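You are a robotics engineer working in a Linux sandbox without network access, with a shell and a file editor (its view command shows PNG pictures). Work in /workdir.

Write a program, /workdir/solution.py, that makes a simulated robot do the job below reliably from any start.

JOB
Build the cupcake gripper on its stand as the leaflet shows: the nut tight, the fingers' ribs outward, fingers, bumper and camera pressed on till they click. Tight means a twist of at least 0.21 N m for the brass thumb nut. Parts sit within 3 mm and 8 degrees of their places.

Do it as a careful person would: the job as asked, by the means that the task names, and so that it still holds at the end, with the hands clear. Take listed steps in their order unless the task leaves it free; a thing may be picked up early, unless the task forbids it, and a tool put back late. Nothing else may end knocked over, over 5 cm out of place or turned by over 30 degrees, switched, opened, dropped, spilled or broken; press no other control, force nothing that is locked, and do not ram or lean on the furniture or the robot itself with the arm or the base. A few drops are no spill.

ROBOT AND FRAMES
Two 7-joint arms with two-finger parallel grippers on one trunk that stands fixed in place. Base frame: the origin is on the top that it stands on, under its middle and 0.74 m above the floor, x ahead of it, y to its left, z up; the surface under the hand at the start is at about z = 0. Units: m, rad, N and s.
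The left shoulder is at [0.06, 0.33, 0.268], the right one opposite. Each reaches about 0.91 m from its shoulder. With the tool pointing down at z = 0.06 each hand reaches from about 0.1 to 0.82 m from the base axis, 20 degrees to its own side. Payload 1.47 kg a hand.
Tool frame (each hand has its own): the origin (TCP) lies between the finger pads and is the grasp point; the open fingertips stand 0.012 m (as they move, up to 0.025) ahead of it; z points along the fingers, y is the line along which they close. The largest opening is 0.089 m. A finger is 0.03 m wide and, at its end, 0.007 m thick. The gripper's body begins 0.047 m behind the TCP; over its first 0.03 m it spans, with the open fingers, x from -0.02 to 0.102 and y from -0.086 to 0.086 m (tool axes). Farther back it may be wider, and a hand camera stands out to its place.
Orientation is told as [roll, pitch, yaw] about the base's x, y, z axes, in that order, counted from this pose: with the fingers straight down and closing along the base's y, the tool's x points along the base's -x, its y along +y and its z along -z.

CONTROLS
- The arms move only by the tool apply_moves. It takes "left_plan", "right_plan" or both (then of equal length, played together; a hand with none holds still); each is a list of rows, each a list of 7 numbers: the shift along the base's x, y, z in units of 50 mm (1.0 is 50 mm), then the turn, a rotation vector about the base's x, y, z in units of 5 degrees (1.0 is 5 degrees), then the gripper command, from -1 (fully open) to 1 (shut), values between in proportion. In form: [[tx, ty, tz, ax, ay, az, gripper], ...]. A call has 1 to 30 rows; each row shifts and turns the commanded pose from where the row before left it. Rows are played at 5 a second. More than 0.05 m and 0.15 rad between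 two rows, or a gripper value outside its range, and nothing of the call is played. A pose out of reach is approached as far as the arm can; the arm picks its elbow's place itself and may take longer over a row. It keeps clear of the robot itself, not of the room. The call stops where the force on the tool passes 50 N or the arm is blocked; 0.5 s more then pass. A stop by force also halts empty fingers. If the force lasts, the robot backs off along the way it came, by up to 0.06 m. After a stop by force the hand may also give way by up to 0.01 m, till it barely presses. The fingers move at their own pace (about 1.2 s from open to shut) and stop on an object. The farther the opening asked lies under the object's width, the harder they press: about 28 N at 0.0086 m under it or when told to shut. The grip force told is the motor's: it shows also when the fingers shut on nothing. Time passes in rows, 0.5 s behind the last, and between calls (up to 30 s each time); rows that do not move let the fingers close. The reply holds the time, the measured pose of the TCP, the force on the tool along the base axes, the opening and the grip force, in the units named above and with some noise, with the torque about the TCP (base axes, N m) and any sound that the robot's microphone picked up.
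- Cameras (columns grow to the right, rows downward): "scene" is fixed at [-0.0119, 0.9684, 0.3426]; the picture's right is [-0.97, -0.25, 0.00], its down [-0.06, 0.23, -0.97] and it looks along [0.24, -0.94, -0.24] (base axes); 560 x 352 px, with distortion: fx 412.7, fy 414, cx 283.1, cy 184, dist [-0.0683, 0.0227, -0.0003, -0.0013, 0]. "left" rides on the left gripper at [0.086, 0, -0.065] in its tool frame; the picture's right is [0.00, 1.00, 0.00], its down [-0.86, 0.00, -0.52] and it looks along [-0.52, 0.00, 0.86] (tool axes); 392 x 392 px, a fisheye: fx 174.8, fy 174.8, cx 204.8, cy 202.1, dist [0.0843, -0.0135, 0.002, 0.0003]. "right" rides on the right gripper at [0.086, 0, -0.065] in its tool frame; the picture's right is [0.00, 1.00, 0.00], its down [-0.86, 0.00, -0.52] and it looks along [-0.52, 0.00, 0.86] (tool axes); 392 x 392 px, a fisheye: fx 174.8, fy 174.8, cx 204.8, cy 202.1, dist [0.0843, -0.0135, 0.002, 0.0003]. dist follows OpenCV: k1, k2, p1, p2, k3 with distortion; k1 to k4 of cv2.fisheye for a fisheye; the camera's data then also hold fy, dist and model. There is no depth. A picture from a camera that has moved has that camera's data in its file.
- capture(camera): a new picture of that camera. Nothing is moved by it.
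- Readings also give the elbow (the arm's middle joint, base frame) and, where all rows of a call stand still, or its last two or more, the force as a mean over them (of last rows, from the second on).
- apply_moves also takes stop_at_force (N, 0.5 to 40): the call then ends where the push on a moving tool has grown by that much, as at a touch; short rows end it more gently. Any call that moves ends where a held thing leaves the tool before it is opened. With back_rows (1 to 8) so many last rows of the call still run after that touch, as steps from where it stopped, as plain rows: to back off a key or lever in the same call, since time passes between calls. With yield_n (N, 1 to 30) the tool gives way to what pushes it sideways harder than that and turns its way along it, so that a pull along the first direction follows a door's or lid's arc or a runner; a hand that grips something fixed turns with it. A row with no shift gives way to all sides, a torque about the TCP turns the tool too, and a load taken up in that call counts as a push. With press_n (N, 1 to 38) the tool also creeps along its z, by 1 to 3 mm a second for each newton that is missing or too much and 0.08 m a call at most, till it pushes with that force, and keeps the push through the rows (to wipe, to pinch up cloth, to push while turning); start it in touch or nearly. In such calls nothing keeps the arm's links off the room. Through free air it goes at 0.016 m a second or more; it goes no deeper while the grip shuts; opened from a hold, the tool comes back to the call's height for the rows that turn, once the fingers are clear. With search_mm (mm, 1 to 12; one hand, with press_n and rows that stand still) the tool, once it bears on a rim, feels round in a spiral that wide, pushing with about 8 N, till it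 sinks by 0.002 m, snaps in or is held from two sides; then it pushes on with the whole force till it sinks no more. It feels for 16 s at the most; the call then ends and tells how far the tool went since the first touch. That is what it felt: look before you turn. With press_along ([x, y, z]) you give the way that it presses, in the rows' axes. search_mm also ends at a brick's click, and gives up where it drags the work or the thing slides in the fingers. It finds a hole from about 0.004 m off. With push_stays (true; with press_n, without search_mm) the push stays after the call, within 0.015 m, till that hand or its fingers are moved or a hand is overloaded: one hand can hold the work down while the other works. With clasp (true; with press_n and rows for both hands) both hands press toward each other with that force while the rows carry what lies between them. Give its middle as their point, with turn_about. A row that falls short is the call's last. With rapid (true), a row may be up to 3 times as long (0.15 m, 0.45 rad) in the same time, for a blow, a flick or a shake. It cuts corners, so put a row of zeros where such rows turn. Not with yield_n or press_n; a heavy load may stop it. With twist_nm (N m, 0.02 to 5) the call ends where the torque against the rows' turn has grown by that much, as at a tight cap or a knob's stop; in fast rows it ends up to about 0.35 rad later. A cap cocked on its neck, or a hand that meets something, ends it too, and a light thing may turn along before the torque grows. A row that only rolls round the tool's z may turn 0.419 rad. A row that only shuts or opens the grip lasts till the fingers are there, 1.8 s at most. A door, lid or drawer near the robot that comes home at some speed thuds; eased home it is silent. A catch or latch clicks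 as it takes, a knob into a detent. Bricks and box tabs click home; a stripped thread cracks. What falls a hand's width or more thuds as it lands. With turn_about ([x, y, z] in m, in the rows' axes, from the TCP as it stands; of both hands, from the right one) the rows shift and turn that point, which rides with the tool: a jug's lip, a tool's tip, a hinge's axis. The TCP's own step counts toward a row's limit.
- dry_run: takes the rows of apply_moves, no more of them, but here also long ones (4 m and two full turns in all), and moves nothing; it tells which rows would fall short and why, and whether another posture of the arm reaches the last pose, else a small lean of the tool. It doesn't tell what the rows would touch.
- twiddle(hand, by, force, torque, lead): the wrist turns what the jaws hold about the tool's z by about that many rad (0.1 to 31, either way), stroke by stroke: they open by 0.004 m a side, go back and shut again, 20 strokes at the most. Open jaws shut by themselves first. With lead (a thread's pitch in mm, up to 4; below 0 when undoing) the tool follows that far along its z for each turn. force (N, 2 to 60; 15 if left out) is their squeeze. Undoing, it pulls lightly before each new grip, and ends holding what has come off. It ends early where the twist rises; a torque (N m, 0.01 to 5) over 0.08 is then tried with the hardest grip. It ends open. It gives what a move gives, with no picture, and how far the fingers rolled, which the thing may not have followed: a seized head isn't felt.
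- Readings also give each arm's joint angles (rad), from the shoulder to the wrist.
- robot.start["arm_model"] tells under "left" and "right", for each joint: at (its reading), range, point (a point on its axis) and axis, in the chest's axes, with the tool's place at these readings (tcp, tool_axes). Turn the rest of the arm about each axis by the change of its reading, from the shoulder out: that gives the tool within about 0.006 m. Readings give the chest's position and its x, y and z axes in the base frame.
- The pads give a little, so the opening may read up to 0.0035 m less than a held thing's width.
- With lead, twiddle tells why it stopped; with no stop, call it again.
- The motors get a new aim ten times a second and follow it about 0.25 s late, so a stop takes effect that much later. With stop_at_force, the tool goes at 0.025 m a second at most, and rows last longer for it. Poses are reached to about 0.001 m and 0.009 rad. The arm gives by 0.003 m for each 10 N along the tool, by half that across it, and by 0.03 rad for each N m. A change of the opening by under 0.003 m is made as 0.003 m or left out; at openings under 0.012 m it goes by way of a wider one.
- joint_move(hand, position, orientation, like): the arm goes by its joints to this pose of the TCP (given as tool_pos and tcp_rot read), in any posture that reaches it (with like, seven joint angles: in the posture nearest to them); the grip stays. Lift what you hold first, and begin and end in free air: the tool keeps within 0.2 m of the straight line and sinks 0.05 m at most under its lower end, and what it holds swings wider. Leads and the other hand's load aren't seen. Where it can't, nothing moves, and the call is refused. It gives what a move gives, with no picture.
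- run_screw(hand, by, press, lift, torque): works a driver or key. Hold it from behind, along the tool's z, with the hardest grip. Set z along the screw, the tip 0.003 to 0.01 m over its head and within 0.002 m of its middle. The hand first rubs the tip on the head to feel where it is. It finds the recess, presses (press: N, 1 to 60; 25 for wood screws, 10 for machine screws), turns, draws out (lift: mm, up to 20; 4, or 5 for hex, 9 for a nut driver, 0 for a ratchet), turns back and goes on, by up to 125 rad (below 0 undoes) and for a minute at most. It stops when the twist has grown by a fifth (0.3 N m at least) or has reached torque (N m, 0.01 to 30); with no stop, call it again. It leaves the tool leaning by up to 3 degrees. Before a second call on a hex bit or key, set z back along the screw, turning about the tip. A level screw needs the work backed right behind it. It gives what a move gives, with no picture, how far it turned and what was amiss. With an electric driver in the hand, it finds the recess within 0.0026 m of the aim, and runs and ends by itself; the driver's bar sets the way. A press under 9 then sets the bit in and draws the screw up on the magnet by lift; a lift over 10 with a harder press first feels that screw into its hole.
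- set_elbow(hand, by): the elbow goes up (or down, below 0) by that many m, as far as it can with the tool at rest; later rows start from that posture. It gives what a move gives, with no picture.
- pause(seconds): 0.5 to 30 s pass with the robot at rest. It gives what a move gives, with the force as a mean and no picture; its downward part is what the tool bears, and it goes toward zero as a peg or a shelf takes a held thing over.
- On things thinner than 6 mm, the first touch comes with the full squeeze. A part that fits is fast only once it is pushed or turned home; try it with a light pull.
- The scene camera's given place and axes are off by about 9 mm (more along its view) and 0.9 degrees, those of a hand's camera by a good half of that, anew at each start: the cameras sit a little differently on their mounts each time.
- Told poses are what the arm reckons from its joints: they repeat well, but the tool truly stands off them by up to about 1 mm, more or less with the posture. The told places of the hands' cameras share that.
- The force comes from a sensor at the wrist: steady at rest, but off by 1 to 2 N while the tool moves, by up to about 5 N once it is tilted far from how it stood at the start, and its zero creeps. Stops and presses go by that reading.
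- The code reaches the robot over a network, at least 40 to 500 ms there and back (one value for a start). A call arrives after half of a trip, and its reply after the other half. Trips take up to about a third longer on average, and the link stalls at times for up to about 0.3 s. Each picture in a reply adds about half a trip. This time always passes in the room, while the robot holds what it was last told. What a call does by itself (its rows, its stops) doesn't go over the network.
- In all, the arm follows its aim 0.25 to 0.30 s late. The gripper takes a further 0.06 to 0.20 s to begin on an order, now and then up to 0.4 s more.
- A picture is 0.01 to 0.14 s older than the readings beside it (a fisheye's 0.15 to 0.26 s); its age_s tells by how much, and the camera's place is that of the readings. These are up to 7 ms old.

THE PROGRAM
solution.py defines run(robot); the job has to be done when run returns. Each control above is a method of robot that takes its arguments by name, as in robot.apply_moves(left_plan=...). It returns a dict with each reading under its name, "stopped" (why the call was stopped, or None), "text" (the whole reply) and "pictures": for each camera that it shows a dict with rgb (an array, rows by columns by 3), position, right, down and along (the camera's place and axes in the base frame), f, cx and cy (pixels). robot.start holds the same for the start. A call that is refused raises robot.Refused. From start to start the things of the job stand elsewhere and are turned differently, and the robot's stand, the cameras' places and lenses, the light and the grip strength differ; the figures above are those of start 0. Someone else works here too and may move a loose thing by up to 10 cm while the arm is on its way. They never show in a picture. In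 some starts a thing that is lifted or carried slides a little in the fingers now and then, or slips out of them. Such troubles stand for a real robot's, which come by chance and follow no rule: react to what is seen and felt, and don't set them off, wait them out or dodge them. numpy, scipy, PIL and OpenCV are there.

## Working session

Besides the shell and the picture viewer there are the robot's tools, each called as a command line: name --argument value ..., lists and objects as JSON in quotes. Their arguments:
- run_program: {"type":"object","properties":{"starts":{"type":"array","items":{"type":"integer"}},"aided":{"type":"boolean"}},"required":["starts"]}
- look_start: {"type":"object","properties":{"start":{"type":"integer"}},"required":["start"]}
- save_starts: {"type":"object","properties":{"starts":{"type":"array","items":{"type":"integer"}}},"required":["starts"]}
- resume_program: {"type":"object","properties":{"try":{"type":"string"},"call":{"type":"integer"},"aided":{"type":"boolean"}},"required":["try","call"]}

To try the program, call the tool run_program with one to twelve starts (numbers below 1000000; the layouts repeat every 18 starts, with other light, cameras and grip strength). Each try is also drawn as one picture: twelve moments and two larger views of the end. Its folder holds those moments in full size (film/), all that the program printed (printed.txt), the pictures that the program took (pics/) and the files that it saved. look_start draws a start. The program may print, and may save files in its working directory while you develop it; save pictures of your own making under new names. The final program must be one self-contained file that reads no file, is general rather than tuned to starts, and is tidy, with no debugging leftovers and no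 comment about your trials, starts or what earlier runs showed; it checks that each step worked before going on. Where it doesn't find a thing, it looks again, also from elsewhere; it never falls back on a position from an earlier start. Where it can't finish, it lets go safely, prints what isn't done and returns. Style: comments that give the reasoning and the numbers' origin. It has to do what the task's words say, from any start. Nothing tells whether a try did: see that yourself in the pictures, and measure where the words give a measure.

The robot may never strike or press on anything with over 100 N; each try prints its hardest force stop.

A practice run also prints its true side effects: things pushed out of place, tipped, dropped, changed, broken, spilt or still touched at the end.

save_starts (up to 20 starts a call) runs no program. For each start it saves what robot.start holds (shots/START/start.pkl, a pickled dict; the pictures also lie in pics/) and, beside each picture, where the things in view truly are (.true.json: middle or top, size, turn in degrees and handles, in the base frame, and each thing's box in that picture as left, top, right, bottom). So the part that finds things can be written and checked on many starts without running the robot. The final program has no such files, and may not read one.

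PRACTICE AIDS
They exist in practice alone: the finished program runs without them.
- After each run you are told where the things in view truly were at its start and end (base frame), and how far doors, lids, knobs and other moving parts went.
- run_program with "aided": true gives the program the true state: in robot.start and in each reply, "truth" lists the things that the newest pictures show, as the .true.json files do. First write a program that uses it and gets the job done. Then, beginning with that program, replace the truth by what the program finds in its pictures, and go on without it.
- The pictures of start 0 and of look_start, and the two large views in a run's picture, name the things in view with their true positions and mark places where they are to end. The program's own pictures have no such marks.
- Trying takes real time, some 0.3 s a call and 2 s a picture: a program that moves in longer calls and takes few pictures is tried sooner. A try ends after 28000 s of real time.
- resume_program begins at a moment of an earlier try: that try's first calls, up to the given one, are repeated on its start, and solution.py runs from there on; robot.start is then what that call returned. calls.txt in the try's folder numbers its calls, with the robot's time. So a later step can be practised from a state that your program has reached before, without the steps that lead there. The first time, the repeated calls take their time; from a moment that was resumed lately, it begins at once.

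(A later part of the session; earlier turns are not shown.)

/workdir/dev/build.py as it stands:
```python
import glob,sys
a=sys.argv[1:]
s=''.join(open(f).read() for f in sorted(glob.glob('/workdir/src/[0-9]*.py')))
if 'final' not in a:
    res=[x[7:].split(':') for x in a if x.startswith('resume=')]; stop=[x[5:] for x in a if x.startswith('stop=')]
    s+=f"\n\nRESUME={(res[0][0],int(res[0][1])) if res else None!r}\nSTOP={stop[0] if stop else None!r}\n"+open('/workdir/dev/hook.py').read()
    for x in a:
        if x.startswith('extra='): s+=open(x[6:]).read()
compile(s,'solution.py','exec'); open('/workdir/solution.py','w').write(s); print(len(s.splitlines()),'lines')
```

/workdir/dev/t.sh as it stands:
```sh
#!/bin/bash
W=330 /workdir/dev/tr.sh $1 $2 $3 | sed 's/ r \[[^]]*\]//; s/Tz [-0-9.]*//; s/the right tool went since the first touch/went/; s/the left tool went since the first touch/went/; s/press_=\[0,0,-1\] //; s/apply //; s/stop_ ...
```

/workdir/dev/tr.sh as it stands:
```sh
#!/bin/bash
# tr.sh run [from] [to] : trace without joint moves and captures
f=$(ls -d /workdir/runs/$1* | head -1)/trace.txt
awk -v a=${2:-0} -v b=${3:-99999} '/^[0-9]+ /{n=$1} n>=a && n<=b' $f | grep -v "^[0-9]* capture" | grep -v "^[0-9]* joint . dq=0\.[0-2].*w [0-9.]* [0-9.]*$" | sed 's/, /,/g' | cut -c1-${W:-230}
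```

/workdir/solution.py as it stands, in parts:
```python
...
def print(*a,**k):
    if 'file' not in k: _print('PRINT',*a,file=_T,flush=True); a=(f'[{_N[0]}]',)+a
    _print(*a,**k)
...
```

run_program --starts '[98,99,100,101,102,103,104,105,106,107,108,109]' --aided true

```text
start 98: the program ran to its end; ended at 1339 s after 556 calls; force stops 0; side effects: none; picture: runs/036_start98/film.png
truly, at the start (base frame, m): orange cross hub middle [0.366, 0.316, 0.008], turned 178.0 degrees; white finger mount middle [0.073, 0.132, 0.019], turned -53.0 degrees; white finger mount middle [0.15, 0.468, 0.019], turned 101.0 degrees; white finger mount middle [0.222, -0.015, 0.019], turned -172.0 degrees; white finger mount middle [0.243, 0.09, 0.019], turned 20.0 degrees; red clamp disc middle [0.178, -0.134, 0.005], turned -101.0 degrees; brass thumb nut middle [0.407, -0.382, 0.008], turned 25.0 degrees; green palm bumper middle [0.248, -0.308, 0.009], turned -167.0 degrees; black camera middle [0.088, -0.117, 0.012], turned -69.0 degrees; blue finger middle [0.302, -0.187, 0.011], turned 121.0 degrees; blue finger middle [0.38, -0.277, 0.011], turned -26.0 degrees; blue finger middle [0.339, -0.069, 0.011], turned -70.0 degrees; blue finger middle [0.467, -0.189, 0.011], turned 23.0 degrees; cupcake gripper leaflet middle [0.609, 0.07, 0.133], turned -90.0 degrees
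truly, at the end (base frame, m): orange cross hub middle [0.34, 0.071, 0.074], turned -180.0 degrees; white finger mount middle [0.299, 0.07, 0.087], turned -180.0 degrees; white finger mount middle [0.34, 0.111, 0.087], turned 90.0 degrees; white finger mount middle [0.34, 0.029, 0.087], turned -90.0 degrees; white finger mount middle [0.381, 0.07, 0.087], turned 0.0 degrees; red clamp disc middle [0.34, 0.071, 0.091], turned -59.0 degrees; brass thumb nut middle [0.34, 0.07, 0.104], turned 58.0 degrees; green palm bumper middle [0.34, 0.07, 0.123], turned -152.0 degrees; black camera middle [0.284, 0.014, 0.062], turned 13.0 degrees; blue finger middle [0.34, 0.028, 0.136], turned -90.0 degrees; blue finger middle [0.34, 0.112, 0.136], turned 90.0 degrees; blue finger middle [0.382, 0.07, 0.136], turned 0.0 degrees; blue finger middle [0.298, 0.07, 0.136], turned 179.0 degrees
[552] The gripper is built.
[556] calls 556 pics 80 cpu 79

start 99: the program ran to its end; ended at 1173 s after 554 calls; force stops 0; side effects: none; picture: runs/036_start99/film.png
truly, at the start (base frame, m): orange cross hub middle [0.199, 0.186, 0.008], turned -43.0 degrees; white finger mount middle [0.128, -0.112, 0.019], turned 130.0 degrees; white finger mount middle [0.091, 0.15, 0.019], turned 161.0 degrees; white finger mount middle [0.039, -0.151, 0.019], turned 113.0 degrees; white finger mount middle [0.26, 0.079, 0.019], turned 101.0 degrees; red clamp disc middle [0.266, -0.226, 0.005], turned -180.0 degrees; brass thumb nut middle [0.398, 0.035, 0.008], turned 6.0 degrees; green palm bumper middle [0.443, -0.355, 0.009], turned 12.0 degrees; black camera middle [0.383, -0.289, 0.012], turned 21.0 degrees; blue finger middle [0.212, -0.122, 0.011], turned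 -146.0 degrees; blue finger middle [0.36, -0.155, 0.011], turned 124.0 degrees; blue finger middle [0.426, -0.08, 0.011], turned 129.0 degrees; blue finger middle [0.527, -0.206, 0.011], turned 116.0 degrees; cupcake gripper leaflet middle [0.487, 0.162, 0.133], turned -45.0 degrees; parts board middle [0.067, 0.074, 0.008], turned -45.0 degrees
truly, at the end (base frame, m): orange cross hub middle [0.297, -0.028, 0.074], turned -46.0 degrees; white finger mount middle [0.268, 0.002, 0.087], turned 134.0 degrees; white finger mount middle [0.267, -0.057, 0.087], turned -136.0 degrees; white finger mount middle [0.326, -0.058, 0.087], turned -45.0 degrees; white finger mount middle [0.327, 0.001, 0.087], turned 45.0 degrees; red clamp disc middle [0.297, -0.028, 0.091], turned -180.0 degrees; green palm bumper middle [0.297, -0.028, 0.123], turned 72.0 degrees; black camera middle [0.297, -0.107, 0.062], turned 1.0 degrees; blue finger middle [0.266, -0.058, 0.136], turned -135.0 degrees; blue finger middle [0.327, -0.058, 0.136], turned -45.0 degrees; blue finger middle [0.327, 0.002, 0.136], turned 44.0 degrees; blue finger middle [0.267, 0.003, 0.136], turned 135.0 degrees
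[200] Trying again: the jaws shut to 0.0 mm on the nut.
[549] The gripper is built.
[554] calls 554 pics 77 cpu 80

start 100: the program ran to its end; ended at 1299 s after 590 calls; force stops 0; side effects: none; picture: runs/036_start100/film.png
truly, at the start (base frame, m): orange cross hub middle [0.73, -0.107, 0.008], turned 162.0 degrees; white finger mount middle [0.675, 0.125, 0.019], turned 172.0 degrees; white finger mount middle [0.9, -0.154, 0.019], turned 87.0 degrees; white finger mount middle [0.46, -0.061, 0.019], turned 77.0 degrees; white finger mount middle [0.818, 0.188, 0.019], turned -7.0 degrees; red clamp disc middle [0.19, -0.291, 0.005], turned 53.0 degrees; brass thumb nut middle [0.382, 0.079, 0.008], turned 57.0 degrees; green palm bumper middle [0.334, -0.143, 0.009], turned 175.0 degrees; black camera middle [0.341, -0.059, 0.012], turned -174.0 degrees; blue finger middle [0.502, 0.236, 0.011], turned -59.0 degrees; blue finger middle [0.143, -0.07, 0.011], turned 17.0 degrees; blue finger middle [0.233, -0.017, 0.011], turned 35.0 degrees; blue finger middle [0.396, -0.036, 0.011], turned -177.0 degrees; cupcake gripper leaflet middle [0.572, -0.312, 0.133], turned -180.0 degrees
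truly, at the end (base frame, m): orange cross hub middle [0.57, -0.04, 0.074], turned 179.0 degrees; white finger mount middle [0.529, -0.04, 0.087], turned 179.0 degrees; white finger mount middle [0.571, 0.001, 0.087], turned 89.0 degrees; white finger mount middle [0.612, -0.041, 0.087], turned -1.0 degrees; red clamp disc middle [0.57, -0.041, 0.091], turned 99.0 degrees; brass thumb nut middle [0.57, -0.04, 0.104], turned 5.0 degrees; green palm bumper middle [0.57, -0.04, 0.123], turned -166.0 degrees; black camera middle [0.514, 0.016, 0.062], turned 4.0 degrees; blue finger middle [0.528, -0.041, 0.136], turned 179.0 degrees; blue finger middle [0.57, -0.083, 0.136], turned -91.0 degrees; blue finger middle [0.613, -0.041, 0.136], turned -1.0 degrees; blue finger middle [0.571, 0.002, 0.136], turned 89.0 degrees
[584] The gripper is built.
[590] calls 590 pics 83 cpu 97

start 101: the program ran to its end; ended at 1375 s after 619 calls; force stops 0; side effects: none; picture: runs/036_start101/film.png
truly, at the start (base frame, m): orange cross hub middle [0.161, 0.173, 0.008], turned 51.0 degrees; white finger mount middle [-0.092, 0.079, 0.019], turned -14.0 degrees; white finger mount middle [0.13, -0.069, 0.019], turned -108.0 degrees; white finger mount middle [0.129, -0.162, 0.019], turned -62.0 degrees; white finger mount middle [0.184, -0.035, 0.019], turned -53.0 degrees; red clamp disc middle [0.337, -0.066, 0.005], turned 100.0 degrees; brass thumb nut middle [0.66, -0.021, 0.008], turned 98.0 degrees; green palm bumper middle [0.338, -0.223, 0.009], turned 27.0 degrees; black camera middle [0.443, -0.193, 0.012], turned 23.0 degrees; blue finger middle [0.221, -0.121, 0.011], turned 169.0 degrees; blue finger middle [0.561, -0.159, 0.011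], turned -48.0 degrees; blue finger middle [0.454, -0.364, 0.011], turned -27.0 degrees; blue finger middle [0.414, -0.008, 0.011], turned -49.0 degrees; cupcake gripper leaflet middle [0.452, 0.197, 0.133], turned -45.0 degrees
truly, at the end (base frame, m): orange cross hub middle [0.262, 0.007, 0.074], turned 45.0 degrees; white finger mount middle [0.232, 0.036, 0.087], turned 136.0 degrees; white finger mount middle [0.233, -0.023, 0.087], turned -134.0 degrees; white finger mount middle [0.291, 0.036, 0.087], turned 46.0 degrees; white finger mount middle [0.292, -0.022, 0.087], turned -45.0 degrees; red clamp disc middle [0.261, 0.007, 0.091], turned 102.0 degrees; green palm bumper middle [0.262, 0.007, 0.123], turned 29.0 degrees; black camera middle [0.262, -0.072, 0.062], turned 31.0 degrees; blue finger middle [0.292, -0.023, 0.136], turned -45.0 degrees; blue finger middle [0.292, 0.037, 0.136], turned 46.0 degrees; blue finger middle [0.231, 0.037, 0.136], turned 136.0 degrees; blue finger middle [0.232, -0.024, 0.136], turned -135.0 degrees
[181] Trying again: the mount is not where it was.
[330] Trying again: the jaws shut to 0.0 mm on the bumper.
[614] The gripper is built.
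[619] calls 619 pics 86 cpu 230

start 102: the program ran to its end; ended at 1498 s after 607 calls; force stops 0; side effects: none; picture: runs/036_start102/film.png
truly, at the start (base frame, m): orange cross hub middle [0.495, 0.158, 0.008], turned 102.0 degrees; white finger mount middle [0.49, 0.488, 0.019], turned -155.0 degrees; white finger mount middle [0.374, 0.328, 0.019], turned -97.0 degrees; white finger mount middle [0.692, 0.241, 0.019], turned 170.0 degrees; white finger mount middle [0.282, 0.031, 0.019], turned -127.0 degrees; red clamp disc middle [0.297, 0.175, 0.005], turned 33.0 degrees; brass thumb nut middle [0.232, 0.246, 0.008], turned -56.0 degrees; green palm bumper middle [0.216, 0.107, 0.009], turned -168.0 degrees; black camera middle [0.2, -0.23, 0.012], turned 80.0 degrees; blue finger middle [0.33, -0.027, 0.011], turned -158.0 degrees; blue finger middle [0.022, 0.188, 0.011], turned 106.0 degrees; blue finger middle [0.016, -0.131, 0.011], turned -112.0 degrees; blue finger middle [0.209, -0.074, 0.011], turned 28.0 degrees; cupcake gripper leaflet middle [0.551, -0.098, 0.133], turned -135.0 degrees; parts board middle [0.463, 0.322, 0.008], turned -135.0 degrees
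truly, at the end (base frame, m): orange cross hub middle [0.361, 0.092, 0.074], turned 135.0 degrees; white finger mount middle [0.39, 0.063, 0.087], turned -46.0 degrees; white finger mount middle [0.332, 0.121, 0.087], turned 135.0 degrees; white finger mount middle [0.332, 0.063, 0.087], turned -135.0 degrees; red clamp disc middle [0.36, 0.092, 0.091], turned 4.0 degrees; black camera middle [0.281, 0.092, 0.062], turned -94.0 degrees; blue finger middle [0.331, 0.122, 0.136], turned 135.0 degrees; blue finger middle [0.331, 0.062, 0.136], turned -135.0 degrees; blue finger middle [0.392, 0.122, 0.136], turned 45.0 degrees; blue finger middle [0.391, 0.062, 0.136], turned -45.0 degrees
[347] Trying again: the jaws shut to 0.0 mm on the finger.
[466] Trying again: the right arm stopped on its way: stopped (right hand): the held thing left the tool; the commanded pose is now the measured one.
[515] Trying again: the finger has slid by 7 mm in the jaws.
[601] The gripper is built.
[607] calls 607 pics 85 cpu 102

start 103: the program ran to its end; ended at 1094 s after 542 calls; force stops 0; side effects: none; picture: runs/036_start103/film.png
truly, at the start (base frame, m): orange cross hub middle [0.397, 0.107, 0.008], turned -42.0 degrees; white finger mount middle [0.334, 0.277, 0.019], turned 19.0 degrees; white finger mount middle [0.541, 0.256, 0.019], turned -89.0 degrees; white finger mount middle [0.177, 0.175, 0.019], turned -5.0 degrees; white finger mount middle [0.428, -0.031, 0.019], turned 65.0 degrees; red clamp disc middle [0.571, -0.363, 0.005], turned 99.0 degrees; brass thumb nut middle [0.296, -0.234, 0.008], turned -95.0 degrees; green palm bumper middle [0.411, -0.287, 0.009], turned -170.0 degrees; black camera middle [0.23, 0.002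, 0.012], turned 175.0 degrees; blue finger middle [0.202, -0.109, 0.011], turned 61.0 degrees; blue finger middle [0.399, -0.183, 0.011], turned 19.0 degrees; blue finger middle [0.329, -0.151, 0.011], turned -147.0 degrees; blue finger middle [0.15, -0.232, 0.011], turned -135.0 degrees; parts board middle [0.25, 0.205, 0.008], turned -90.0 degrees; cupcake gripper leaflet middle [0.609, -0.03, 0.133], turned -90.0 degrees
truly, at the end (base frame, m): orange cross hub middle [0.34, -0.03, 0.074], turned -90.0 degrees; white finger mount middle [0.34, -0.071, 0.087], turned -90.0 degrees; white finger mount middle [0.298, -0.03, 0.087], turned 180.0 degrees; white finger mount middle [0.382, -0.03, 0.087], turned 0.0 degrees; white finger mount middle [0.34, 0.011, 0.087], turned 90.0 degrees; red clamp disc middle [0.34, -0.03, 0.091], turned 146.0 degrees; brass thumb nut middle [0.34, -0.03, 0.104], turned -119.0 degrees; green palm bumper middle [0.34, -0.03, 0.123], turned -155.0 degrees; black camera middle [0.284, -0.086, 0.062], turned 111.0 degrees; blue finger middle [0.382, -0.03, 0.136], turned 1.0 degrees; blue finger middle [0.297, -0.03, 0.136], turned -179.0 degrees; blue finger middle [0.34, -0.072, 0.136], turned -90.0 degrees; blue finger middle [0.34, 0.012, 0.136], turned 91.0 degrees
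[479] Trying again: the hand touched something on its way in.
[538] The gripper is built.
[542] calls 542 pics 82 cpu 89

start 104: the program ran to its end; ended at 1329 s after 590 calls; force stops 0; side effects: none; picture: runs/036_start104/film.png
truly, at the start (base frame, m): orange cross hub middle [0.392, 0.194, 0.008], turned 143.0 degrees; white finger mount middle [0.094, 0.015, 0.019], turned 59.0 degrees; white finger mount middle [0.173, 0.156, 0.019], turned -53.0 degrees; white finger mount middle [0.156, -0.024, 0.019], turned 95.0 degrees; white finger mount middle [0.233, -0.088, 0.019], turned 134.0 degrees; red clamp disc middle [0.259, -0.255, 0.005], turned -26.0 degrees; brass thumb nut middle [0.379, -0.537, 0.008], turned 56.0 degrees; green palm bumper middle [0.442, -0.355, 0.009], turned -137.0 degrees; black camera middle [0.122, -0.098, 0.012], turned 88.0 degrees; blue finger middle [0.45, -0.201, 0.011], turned 0.0 degrees; blue finger middle [0.143, -0.223, 0.011], turned -27.0 degrees; blue finger middle [0.449, -0.106, 0.011], turned 156.0 degrees; blue finger middle [0.357, -0.302, 0.011], turned -124.0 degrees; cupcake gripper leaflet middle [0.605, -0.101, 0.133], turned -87.0 degrees; parts board middle [0.25, 0.105, 0.008], turned -90.0 degrees
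truly, at the end (base frame, m): orange cross hub middle [0.34, -0.13, 0.074], turned 89.0 degrees; white finger mount middle [0.381, -0.131, 0.087], turned -1.0 degrees; white finger mount middle [0.339, -0.171, 0.087], turned -90.0 degrees; white finger mount middle [0.299, -0.129, 0.087], turned 178.0 degrees; white finger mount middle [0.341, -0.089, 0.087], turned 89.0 degrees; red clamp disc middle [0.34, -0.13, 0.091], turned -15.0 degrees; green palm bumper middle [0.34, -0.13, 0.123], turned -88.0 degrees; black camera middle [0.284, -0.186, 0.062], turned 41.0 degrees; blue finger middle [0.339, -0.172, 0.136], turned -91.0 degrees; blue finger middle [0.298, -0.129, 0.136], turned 179.0 degrees; blue finger middle [0.382, -0.131, 0.136], turned -1.0 degrees; blue finger middle [0.341, -0.088, 0.136], turned 89.0 degrees
[42] Trying again: the hub is no longer held as it was.
[90] Trying again: the jaws shut to 0.0 mm on the mount.
[201] Trying again: the jaws shut to 0.0 mm on the mount.
[205] Trying again: the mount is not where it was.
[535] Trying again: the camera is not where it was.
[586] The gripper is built.
[590] calls 590 pics 90 cpu 117

start 105: the program ran to its end; ended at 1495 s after 687 calls; force stops 0; side effects: none; picture: runs/036_start105/film.png
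truly, at the start (base frame, m): orange cross hub middle [0.288, 0.044, 0.008], turned 176.0 degrees; white finger mount middle [0.1, -0.198, 0.019], turned -172.0 degrees; white finger mount middle [0.138, 0.207, 0.019], turned 90.0 degrees; white finger mount middle [0.045, 0.141, 0.019], turned -59.0 degrees; white finger mount middle [0.019, -0.183, 0.019], turned -98.0 degrees; red clamp disc middle [0.71, -0.155, 0.005], turned -146.0 degrees; brass thumb nut middle [0.226, -0.184, 0.008], turned -118.0 degrees; green palm bumper middle [0.549, -0.393, 0.009], turned 172.0 degrees; black camera middle [0.581, -0.217, 0.012], turned 129.0 degrees; blue finger middle [0.607, -0.508, 0.011], turned -86.0 degrees; blue finger middle [0.518, -0.231, 0.011], turned 41.0 degrees; blue finger middle [0.782, -0.242, 0.011], turned 21.0 degrees; blue finger middle [0.405, -0.537, 0.011], turned -167.0 degrees; cupcake gripper leaflet middle [0.571, 0.072, 0.133], turned -45.0 degrees; parts board middle [0.173, -0.032, 0.008], turned -45.0 degrees
truly, at the end (base frame, m): orange cross hub middle [0.404, -0.134, 0.074], turned 135.0 degrees; white finger mount middle [0.374, -0.164, 0.087], turned -135.0 degrees; white finger mount middle [0.433, -0.164, 0.087], turned -45.0 degrees; white finger mount middle [0.434, -0.105, 0.087], turned 45.0 degrees; white finger mount middle [0.375, -0.105, 0.087], turned 135.0 degrees; red clamp disc middle [0.403, -0.135, 0.091], turned -24.0 degrees; green palm bumper middle [0.403, -0.134, 0.123], turned -159.0 degrees; black camera middle [0.403, -0.214, 0.062], turned -86.0 degrees; blue finger middle [0.374, -0.105, 0.136], turned 135.0 degrees; blue finger middle [0.434, -0.165, 0.136], turned -45.0 degrees; blue finger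 middle [0.434, -0.104, 0.136], turned 45.0 degrees; blue finger middle [0.374, -0.165, 0.136], turned -134.0 degrees; scrap tray middle [-0.332, 0.672, 0.015], turned -45.0 degrees
[70] Trying again: the left arm stopped on its way: it fell short.
[73] Trying again: the left arm stopped on its way: it fell short.
[247] Trying again: the disc is no longer held as it was.
[290] Trying again: the nut is no longer held as it was.
[492] Trying again: the finger is not where it was.
[555] Trying again: the right arm stopped on its way: stopped (right hand): the held thing left the tool; the commanded pose is now the measured one.
[566] Trying again: the finger is not where it was.
[681] The gripper is built.
[685] calls 685 pics 98 cpu 127

start 106: the program ran to its end; ended at 1296 s after 635 calls; force stops 0; side effects: none; picture: runs/036_start106/film.png
truly, at the start (base frame, m): orange cross hub middle [0.447, 0.127, 0.008], turned -170.0 degrees; white finger mount middle [0.188, 0.138, 0.019], turned -18.0 degrees; white finger mount middle [0.138, 0.016, 0.019], turned 88.0 degrees; white finger mount middle [0.337, 0.22, 0.019], turned -100.0 degrees; white finger mount middle [0.186, -0.247, 0.019], turned -95.0 degrees; red clamp disc middle [0.245, -0.433, 0.005], turned 115.0 degrees; brass thumb nut middle [0.434, -0.335, 0.008], turned -132.0 degrees; green palm bumper middle [0.164, -0.341, 0.009], turned 14.0 degrees; black camera middle [0.302, -0.287, 0.012], turned -103.0 degrees; blue finger middle [0.367, -0.473, 0.011], turned 89.0 degrees; blue finger middle [0.441, -0.188, 0.011], turned -11.0 degrees; blue finger middle [0.156, -0.138, 0.011], turned -174.0 degrees; blue finger middle [0.356, -0.358, 0.011], turned 8.0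 degrees; cupcake gripper leaflet middle [0.59, -0.182, 0.133], turned -90.0 degrees; parts board middle [0.25, 0.055, 0.008], turned -90.0 degrees
truly, at the end (base frame, m): orange cross hub middle [0.34, -0.18, 0.074], turned -179.0 degrees; white finger mount middle [0.339, -0.138, 0.087], turned 91.0 degrees; white finger mount middle [0.381, -0.179, 0.087], turned 0.0 degrees; white finger mount middle [0.298, -0.18, 0.087], turned 180.0 degrees; white finger mount middle [0.34, -0.221, 0.087], turned -90.0 degrees; red clamp disc middle [0.339, -0.18, 0.091], turned -143.0 degrees; green palm bumper middle [0.34, -0.18, 0.123], turned 30.0 degrees; black camera middle [0.284, -0.236, 0.062], turned 38.0 degrees; blue finger middle [0.298, -0.18, 0.136], turned -179.0 degrees; blue finger middle [0.382, -0.179, 0.136], turned 1.0 degrees; blue finger middle [0.34, -0.222, 0.136], turned -89.0 degrees; blue finger middle [0.339, -0.138, 0.136], turned 91.0 degrees
[272] Trying again: the arm fell short.
[392] Trying again: the finger is not where it was.
[554] Trying again: there is less room at the camera than it seemed.
[629] The gripper is built.
[634] calls 634 pics 88 cpu 98

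start 107: the program ran to its end; ended at 1160 s after 539 calls; force stops 0; side effects: none; picture: runs/036_start107/film.png
truly, at the start (base frame, m): orange cross hub middle [0.346, 0.283, 0.008], turned -117.0 degrees; white finger mount middle [0.075, 0.142, 0.019], turned -25.0 degrees; white finger mount middle [0.344, 0.423, 0.019], turned 31.0 degrees; white finger mount middle [0.138, 0.185, 0.019], turned 93.0 degrees; white finger mount middle [0.103, 0.433, 0.019], turned 29.0 degrees; red clamp disc middle [0.355, -0.122, 0.005], turned -151.0 degrees; brass thumb nut middle [0.229, 0.002, 0.008], turned -169.0 degrees; green palm bumper middle [0.2, -0.061, 0.009], turned 157.0 degrees; black camera middle [0.016, -0.122, 0.012], turned -158.0 degrees; blue finger middle [0.262, -0.212, 0.011], turned 63.0 degrees; blue finger middle [0.123, -0.054, 0.011], turned -56.0 degrees; blue finger middle [0.418, 0.032, 0.011], turned -1.0 degrees; blue finger middle [0.301, -0.021, 0.011], turned -18.0 degrees; cupcake gripper leaflet middle [0.559, 0.12, 0.133], turned -90.0 degrees; parts board middle [0.2, 0.355, 0.008], turned -90.0 degrees
truly, at the end (base frame, m): orange cross hub middle [0.29, 0.121, 0.074], turned -90.0 degrees; white finger mount middle [0.291, 0.079, 0.087], turned -90.0 degrees; white finger mount middle [0.332, 0.121, 0.087], turned -1.0 degrees; white finger mount middle [0.249, 0.121, 0.087], turned 180.0 degrees; white finger mount middle [0.291, 0.163, 0.087], turned 90.0 degrees; red clamp disc middle [0.29, 0.12, 0.091], turned -138.0 degrees; green palm bumper middle [0.29, 0.12, 0.123], turned 165.0 degrees; black camera middle [0.234, 0.064, 0.062], turned -21.0 degrees; blue finger middle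 [0.248, 0.121, 0.136], turned 180.0 degrees; blue finger middle [0.291, 0.163, 0.136], turned 90.0 degrees; blue finger middle [0.333, 0.121, 0.136], turned 0.0 degrees; blue finger middle [0.291, 0.078, 0.136], turned -90.0 degrees
[111] Trying again: the mount is not where it was.
[534] The gripper is built.
[539] calls 539 pics 80 cpu 91

start 108: the program ran to its end; ended at 1518 s after 713 calls; force stops 0; side effects: none; picture: runs/036_start108/film.png
truly, at the start (base frame, m): orange cross hub middle [0.393, 0.222, 0.008], turned 82.0 degrees; white finger mount middle [0.118, 0.465, 0.019], turned -123.0 degrees; white finger mount middle [0.351, 0.345, 0.019], turned 111.0 degrees; white finger mount middle [0.454, 0.088, 0.019], turned 90.0 degrees; white finger mount middle [0.196, 0.14, 0.019], turned 57.0 degrees; red clamp disc middle [0.116, -0.035, 0.005], turned -21.0 degrees; brass thumb nut middle [0.506, -0.17, 0.008], turned 98.0 degrees; green palm bumper middle [0.423, -0.167, 0.009], turned 175.0 degrees; black camera middle [0.429, -0.019, 0.012], turned -115.0 degrees; blue finger middle [0.129, 0.041, 0.011], turned -88.0 degrees; blue finger middle [0.351, -0.359, 0.011], turned 60.0 degrees; blue finger middle [0.33, -0.051, 0.011], turned -160.0 degrees; blue finger middle [0.216, -0.102, 0.011], turned 107.0 degrees; cupcake gripper leaflet middle [0.608, 0.083, 0.133], turned -90.0 degrees; parts board middle [0.25, 0.305, 0.008], turned -90.0 degrees
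truly, at the end (base frame, m): orange cross hub middle [0.34, 0.07, 0.074], turned 91.0 degrees; white finger mount middle [0.341, 0.028, 0.087], turned -89.0 degrees; white finger mount middle [0.299, 0.068, 0.087], turned -179.0 degrees; white finger mount middle [0.339, 0.111, 0.087], turned 91.0 degrees; white finger mount middle [0.382, 0.07, 0.087], turned 1.0 degrees; red clamp disc middle [0.34, 0.07, 0.091], turned 64.0 degrees; brass thumb nut middle [0.34, 0.07, 0.104], turned 102.0 degrees; green palm bumper middle [0.34, 0.07, 0.123], turned -166.0 degrees; black camera middle [0.284, 0.014, 0.062], turned -15.0 degrees; blue finger middle [0.298, 0.068, 0.136], turned -179.0 degrees; blue finger middle [0.339, 0.112, 0.136], turned 91.0 degrees; blue finger middle [0.382, 0.07, 0.136], turned 2.0 degrees; blue finger middle [0.341, 0.027, 0.136], turned -89.0 degrees
[98] Trying again: the jaws shut to 0.0 mm on the mount.
[218] Trying again: the disc is no longer held as it was.
[322] Trying again: the finger is not where it was.
[359] Trying again: the right arm stopped on its way: stopped (right hand): the held thing left the tool; the commanded pose is now the measured one.
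[394] Trying again: the right arm stopped on its way: stopped (right hand): the held thing left the tool; the commanded pose is now the measured one.
[407] Trying again: the finger is not where it was.
[538] Trying again: the finger is not where it was.
[709] The gripper is built.
[713] calls 713 pics 105 cpu 107

start 109: the program ran to its end; ended at 1263 s after 605 calls; force stops 0; side effects: none; picture: runs/036_start109/film.png
truly, at the start (base frame, m): orange cross hub middle [0.39, 0.084, 0.008], turned 6.0 degrees; white finger mount middle [0.297, 0.208, 0.02], turned 164.0 degrees; white finger mount middle [0.111, 0.196, 0.019], turned -23.0 degrees; white finger mount middle [0.138, 0.065, 0.019], turned -90.0 degrees; white finger mount middle [0.341, -0.189, 0.019], turned 126.0 degrees; red clamp disc middle [0.183, -0.14, 0.005], turned 10.0 degrees; brass thumb nut middle [0.278, -0.353, 0.008], turned -50.0 degrees; green palm bumper middle [0.363, -0.363, 0.009], turned 161.0 degrees; black camera middle [0.479, -0.053, 0.012], turned 155.0 degrees; blue finger middle [0.221, -0.002, 0.011], turned 57.0 degrees; blue finger middle [0.331, -0.255, 0.011], turned 74.0 degrees; blue finger middle [0.209, -0.489, 0.011], turned -79.0 degrees; blue finger middle [0.429, -0.388, 0.011], turned 157.0 degrees; cupcake gripper leaflet middle [0.603, -0.077, 0.133], turned -91.0 degrees; parts board middle [0.25, 0.155, 0.008], turned -90.0 degrees
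truly, at the end (base frame, m): orange cross hub middle [0.341, -0.079, 0.074], turned 0.0 degrees; white finger mount middle [0.382, -0.079, 0.087], turned -1.0 degrees; white finger mount middle [0.3, -0.08, 0.087], turned -179.0 degrees; white finger mount middle [0.341, -0.12, 0.087], turned -90.0 degrees; white finger mount middle [0.341, -0.038, 0.087], turned 90.0 degrees; red clamp disc middle [0.34, -0.08, 0.091], turned 22.0 degrees; green palm bumper middle [0.34, -0.08, 0.123], turned -154.0 degrees; black camera middle [0.284, -0.136, 0.062], turned 60.0 degrees; blue finger middle [0.341, -0.121, 0.136], turned -90.0 degrees; blue finger middle [0.383, -0.079, 0.136], turned 0.0 degrees; blue finger middle [0.341, -0.037, 0.136], turned 91.0 degrees; blue finger middle [0.299, -0.08, 0.136], turned -179.0 degrees
[128] Trying again: the mount is not where it was.
[365] Trying again: the finger has slid by 12 mm in the jaws.
[400] Trying again: the finger is not where it was.
[601] The gripper is built.
[605] calls 605 pics 87 cpu 88
```

View /workdir/runs/036_start102/film.png

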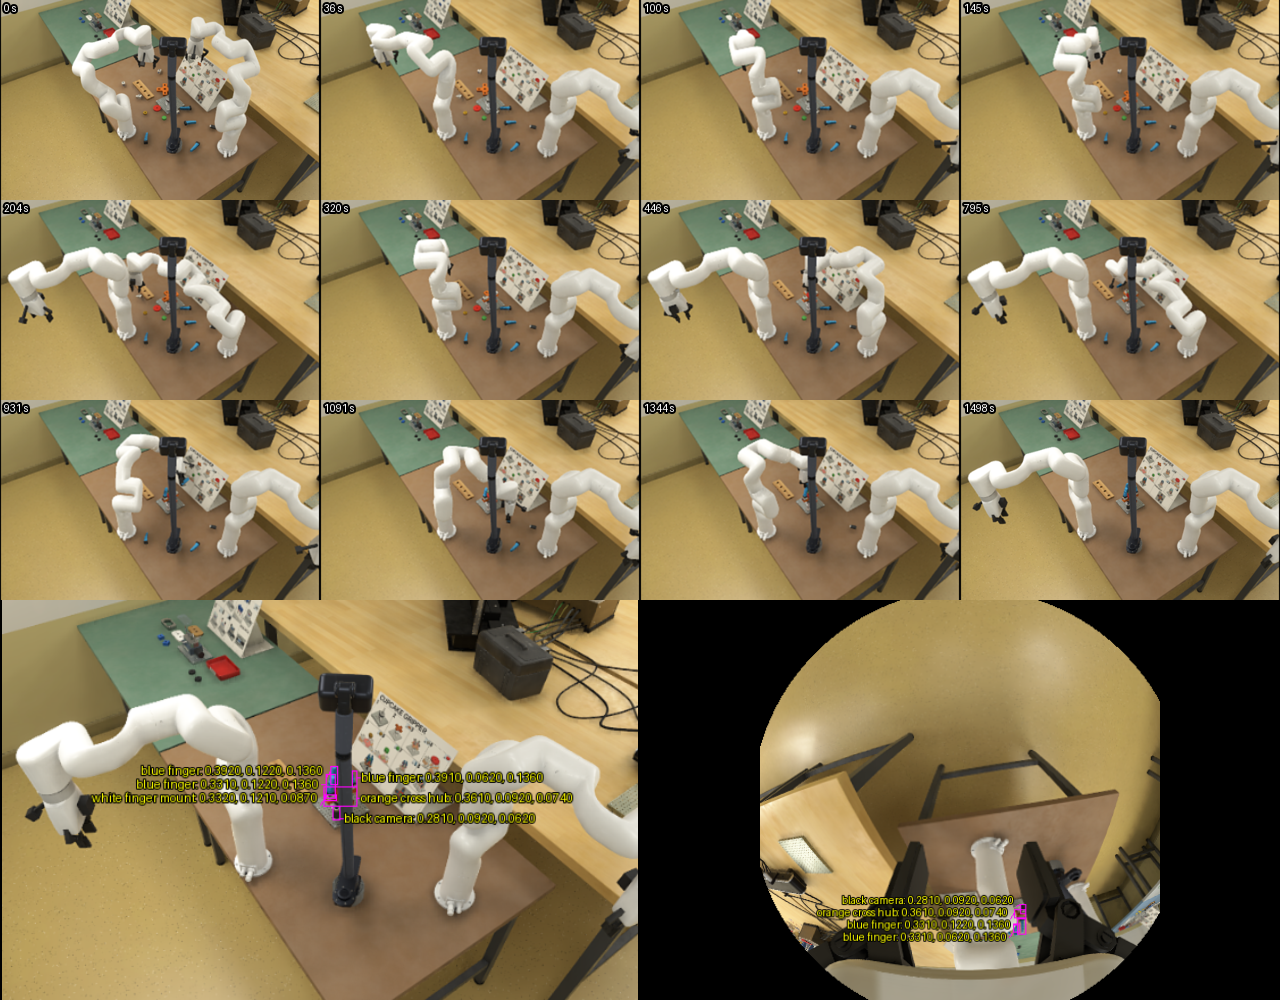

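```bash
cd /workdir && dev/t.sh 036_start103 468 500 | cut -c1-200; grep -h "INSPECT.* bumper" runs/036_start102/trace.txt | cut -c1-160; for r in runs/036_*; do grep -h "twiddle\|twist_=" $r/trace.txt | sed 's/ p \[.*\] F/ F/' | cut -c1-210 | tail -2; done
```

```text
468 l n=3 p [340.6,11.3,153.5] F [-0.2,-0.1,0.0]  w 36.0 0.0
469 l n=5 d=[0.0,0.0,60.0] p [339.5,12.1,200.8] F [0.2,-0.3,0.0]  w 36.0 0.0
INSPECT True finger@[340.1,12.6,135.5] y91 r0 d0.17 [0.96 0.8 ]  truth[-0.1,-0.6,0.5] yaw91.0 tilt0 hub hub@[340.6,-29.7,73.5] y1 r0 d0.16  truth[-0.6,-0.3,0.5] yaw-90.0 
STATE 470 camera
CHOSE camera@[231.0,0.9,12.0] y-94 r1 d0.21 left pinch1 lean29 open44 cost0.9/1.2 final=False goal[340.0,-240.0,0.0] cpu76
474 l n=3 p [209.4,-34.0,87.9] F [-1.0,0.6,-0.3]  w 44.0 0.0
    ~ camera@[230.3,1.6,12.0] y-94 r1 d0.18 by 2.3  truth[-0.3,0.4,-0.0] yaw175.0 tilt90
476 l s5 n=5 d=[10.3,20.9,-41.8] p [219.4,-13.4,46.4] F [-1.2,0.3,-0.6]  w 44.0 0.0
477 l s5 n=6 d=[3.6,5.1,-10.8] p [221.9,-9.6,38.6] F [-1.4,0.8,-0.5]  w 44.0 0.1 stopped in row 5: FORCE
478 l n=5 d=[-15.3,-22.6,49.5] p [207.1,-32.5,88.0] F [-1.0,0.6,-0.3]  w 44.0 0.1
    ~ camera@[230.8,1.8,12.0] y-94 r1 d0.18 by 0.8  truth[-0.8,0.2,-0.0] yaw175.0 tilt90
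PRINT Trying again: the hand touched something on its way in.
STATE 479 camera
CHOSE camera@[230.8,1.8,12.0] y-94 r1 d0.18 right pinch1 lean29 open44 cost4.7/1.6 final=False goal[340.0,-240.0,0.0] cpu80
492 r n=3 p [207.1,-32.1,88.4] F [0.1,-0.2,-0.3]  w 44.0 0.0
    ~ camera@[231.2,2.2,12.0] y-94 r1 d0.18 by 0.9  truth[-1.2,-0.2,-0.0] yaw175.0 tilt90
494 r s5 n=5 d=[13.3,19.7,-42.3] p [219.6,-11.4,46.0] F [0.2,-0.5,-0.5]  w 44.0 0.0
495 r s5 n=2 d=[0.8,-1.0,0.1] p [220.5,-13.5,45.8] F [0.0,-0.6,-0.4]  w 44.0 0.1
496 r s5 n=2 d=[-0.1,1.1,0.3] p [220.8,-12.6,45.7] F [0.0,-0.4,-0.5]  w 44.0 0.1
497 r s5 n=5 d=[3.0,4.9,-10.1] p [222.4,-8.7,37.1] F [-1.7,-1.3,0.0]  w 44.0 0.1 stopped in row 5: FORCE
498 r n=3 p [222.5,-8.7,37.4] F [0.3,-0.3,-0.6]  w 23.5 28.1
499 r n=5 d=[1.3,1.0,58.2] p [223.1,-7.3,95.9] F [0.1,-0.3,-0.9]  w 23.5 27.8
INSPECT True bumper@[359.8, 91.7, 122.5] y0 r0 d0.16 [0.95 1.  ]  truth[1.2, 0.3, 0.5] yaw-171.0 tilt0 hub hub@[359.8, 91.7, 73.5] y135 r0 d0.16  truth[1.2, 0.3
INSPECT True bumper@[359.8, 91.7, 122.5] y0 r0 d0.16 [0.96 1.  ]  truth[1.2, 0.3, 0.5] yaw-171.0 tilt0 hub hub@[359.8, 91.7, 73.5] y135 r0 d0.16  truth[1.2, 0.3
306 apply r twist_=0.26 n=10 d=[0.0, 0.0, 0.0] g=1.0 F [-0.5, 0.3, -0.3] Tz -0.18 w 28.3 28.0 stopped in row 3 (right hand): the torque grew by the amount asked
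304 apply r twist_=0.26 n=10 d=[0.0, 0.0, 0.0] g=1.0 F [-1.3, 0.9, -0.6] Tz -0.16 w 28.4 27.6 stopped in row 3 (right hand): the torque grew by the amount asked
226 apply r twist_=0.26 n=10 d=[0.0, 0.0, 0.0] g=1.0 F [-0.5, -0.3, 0.3] Tz -0.07 w 28.3 27.6 stopped in row 3 (right hand): the torque grew by the amount asked
238 apply l twist_=0.26 n=10 d=[0.0, 0.0, 0.0] g=1.0 F [0.3, -0.2, -0.2] Tz -0.19 w 28.5 27.7 stopped in row 3 (left hand): the torque grew by the amount asked
293 apply r twist_=0.26 n=10 d=[0.0, 0.0, 0.0] g=1.0 F [-0.5, 1.1, 0.3] Tz -0.16 w 28.4 28.1 stopped in row 3 (right hand): the torque grew by the amount asked
325 apply l twist_=0.26 n=10 d=[0.0, 0.0, 0.0] g=1.0 F [0.4, -0.5, -0.5] Tz -0.16 w 28.4 28.0 stopped in row 2 (left hand): the torque grew by the amount asked
251 apply r twist_=0.26 n=10 d=[0.0, 0.0, 0.0] g=1.0 F [1.1, 0.9, 0.0] Tz -0.15 w 28.3 26.0 stopped in row 2 (right hand): the torque grew by the amount asked
225 apply r twist_=0.26 n=10 d=[0.0, 0.0, 0.0] g=1.0 F [-1.6, 1.0, -0.6] Tz -0.18 w 28.4 27.7 stopped in row 3 (right hand): the torque grew by the amount asked
287 apply r twist_=0.26 n=10 d=[0.0, 0.0, 0.0] g=1.0 F [0.3, 0.9, -0.3] Tz -0.18 w 28.1 28.0 stopped in row 3 (right hand): the torque grew by the amount asked
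224 apply l twist_=0.26 n=10 d=[0.0, 0.0, 0.0] g=1.0 F [0.1, -0.2, -0.6] Tz -0.13 w 28.3 28.2 stopped in row 3 (left hand): the torque grew by the amount asked
246 apply r twist_=0.26 n=10 d=[0.0, 0.0, 0.0] g=1.0 F [-0.7, 0.5, 0.3] Tz -0.21 w 28.4 25.0 stopped in row 3 (right hand): the torque grew by the amount asked
239 apply l twist_=0.26 n=10 d=[0.0, 0.0, 0.0] g=1.0 F [0.7, -0.2, -0.3] Tz -0.18 w 29.7 27.7 stopped in row 3 (left hand): the torque grew by the amount asked
```

```bash
cd /workdir && grep -h "twid" runs/036_start9[89]/trace.txt | cut -c1-420; cat runs/03[2-6]*/trace.txt | grep -o "heard: [a-z ,]*" | sed 's/ stopped.*//; s/ the .*//; s/ hardest.*//' | sort | uniq -c; cat runs/03[2-6]*/trace.txt | grep -o "hardest press.*" | sed 's/.*far: //' | cut -d' ' -f1 | sort -n | tail -3; grep -c "heard: snap" runs/036*/trace.txt
```

```text
241 twidd r by=12 force=15 torque=0.3 lead=1.25 p [339.9, 69.8, 129.0] r [0.5, 0.4, 91.9] F [-0.5, 0.4, 0.3] Tz -0.01 w 42.9 0.0 fingers rolled: 12.008 strokes: 5
242 twidd r by=12 force=15 torque=0.3 lead=1.25 p [339.8, 70.8, 126.5] r [0.3, -0.6, 124.0] F [-0.1, 0.2, 0.1] Tz 0.0 w 42.9 0.0 fingers rolled: 12.008 strokes: 5
243 twidd r by=12 force=15 torque=0.3 lead=1.25 p [339.7, 70.2, 122.8] r [-0.6, -0.9, 157.0] F [0.1, -0.1, 0.4] Tz -0.01 w 43.5 0.1 fingers rolled: 12.008 strokes: 5
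244 twidd r by=12 force=15 torque=0.3 lead=1.25 p [339.9, 69.8, 121.7] r [-0.8, 0.1, -122.1] F [-0.2, 0.0, 0.0] Tz -0.02 w 42.4 0.1 fingers rolled: 2.286 strokes: 3 stopped: the twist at the wrist rose to the torque asked for
234 twidd l by=12 force=15 torque=0.3 lead=1.25 p [296.7, -28.0, 129.3] r [0.3, 0.6, -27.2] F [0.3, -0.2, -0.5] Tz -0.01 w 42.9 0.0 fingers rolled: 12.008 strokes: 5
235 twidd l by=12 force=15 torque=0.3 lead=1.25 p [297.3, -28.0, 126.6] r [0.4, -0.2, 5.1] F [0.4, -0.1, -0.1] Tz 0.0 w 42.9 0.1 fingers rolled: 12.008 strokes: 5
236 twidd l by=12 force=15 torque=0.3 lead=1.25 p [297.1, -28.2, 123.8] r [0.6, -0.4, 37.3] F [0.1, 0.1, -0.4] Tz 0.0 w 43.6 0.0 fingers rolled: 12.008 strokes: 5
237 twidd l by=12 force=15 torque=0.3 lead=1.25 p [296.9, -28.3, 123.6] r [-0.3, -0.3, 143.6] F [0.0, -0.5, -0.2] Tz 0.0 w 42.5 0.1 fingers rolled: 1.885 strokes: 3 stopped: the twist at the wrist rose to the torque asked for
    276 heard: snap
      4 heard: snap stops so far
      4 heard: thud
      1 heard: thud, thud
runs/036_start100/trace.txt:6
runs/036_start101/trace.txt:6
runs/036_start102/trace.txt:6
runs/036_start103/trace.txt:6
runs/036_start104/trace.txt:6
runs/036_start105/trace.txt:6
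runs/036_start106/trace.txt:6
runs/036_start107/trace.txt:6
runs/036_start108/trace.txt:6
runs/036_start109/trace.txt:6
runs/036_start98/trace.txt:6
runs/036_start99/trace.txt:6
```

```bash
cd /workdir && python3 dev/build.py final && cp solution.py bak/solution_037.py && head -20 solution.py && grep -n -i "open(\|pickle\|truth\|trial\|start [0-9]\|run [0-9]\|debug\|TODO\|imwrite" solution.py; awk 'length>135' solution.py | wc -l; python3 - <<'E'
import ast,re
s=open('/workdir/solution.py').read(); t=ast.parse(s)
names=[n.name for n in ast.walk(t) if isinstance(n,(ast.FunctionDef,ast.ClassDef))]+[x.id for n in t.body if isinstance(n,ast.Assign) for a in n.targets for x in ast.walk(a) if isinstance(x,ast.Name)]
print([n for n in set(names) if len(re.findall(r'\b'+n+r'\b',s))<2])
E
```

```text
2234 lines
"""Builds the cupcake gripper on its stand, in the leaflet's order: hub, four finger mounts,
clamp disc, thumb nut (tightened), palm bumper, four fingers (ribs outward), camera.

Seeing      Only the hands' cameras are used. They are calibrated on the holes of the stand's
            plate. A part is found by its paint, and its pose by drawing its shape into the picture.
Planning    Each move of a part is planned anew against models of the arms and of all that stands
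            on the table. A part that lies on its side or out of a hand's way is first stood up
            or set down in the open. One arm works at a time, the other waits aside.
Fitting     Parts are lowered till they bear and pushed home by feel: depth, clicks and the nut's
            twist tell whether they are in, and a look whether they stayed.
Mishaps     A part is looked at again just before each grip. One that has slid in the jaws is set
            down and taken anew; one that has slipped out is searched for.
"""
import itertools

import cv2
import numpy as np
from scipy import ndimage
from scipy.optimize import least_squares
from scipy.sparse.csgraph import dijkstra
593:            trial = moved(pose, amounts.clip(-5, 5))
594:            trial_error = misfit(trial, blur)
595:            if trial_error @ trial_error >= error @ error:
597:            pose, error = trial, trial_error
609:    trials = []
615:            trials.append((-gain, rest, yaw, pose))
617:    for _, rest, yaw, pose in sorted(trials, key=lambda t: t[0]):
1226:            trials = way[-1] + chance.normal(0, 0.03, (80, 7)) * (1, 1, 1, 1, 2, 2, 2)
1227:            trials = trials[self.arm.allows(trials) & self.allows(trials, ends)]
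1228:            if len(trials):
1229:                room = self.hand_gaps(self.arm.chain(trials)[0]) + self.body_gaps(trials)
1230:                best = trials[np.argmax(room - 0.1 * np.linalg.norm(trials - high, axis=1))]
1479:    def is_open(self, visit, part, pinch, grip, taking):
1504:        return next((m for m in moves if self.is_open(m.take, part, m.pinch, m.grip, True)
1505:                     and self.is_open(m.leave, Part(part.kind, m.goal, 0), m.pinch, m.grip, False)), None)
1524:            return (way for way in ways if self.is_open(way[0], Part(kind, way[1], 0), pinch, grip, False))
1538:                 for grip, take in self.takes(part, pinch, frames, worths) if self.is_open(take, part, pinch, grip, True))
0
[]
```

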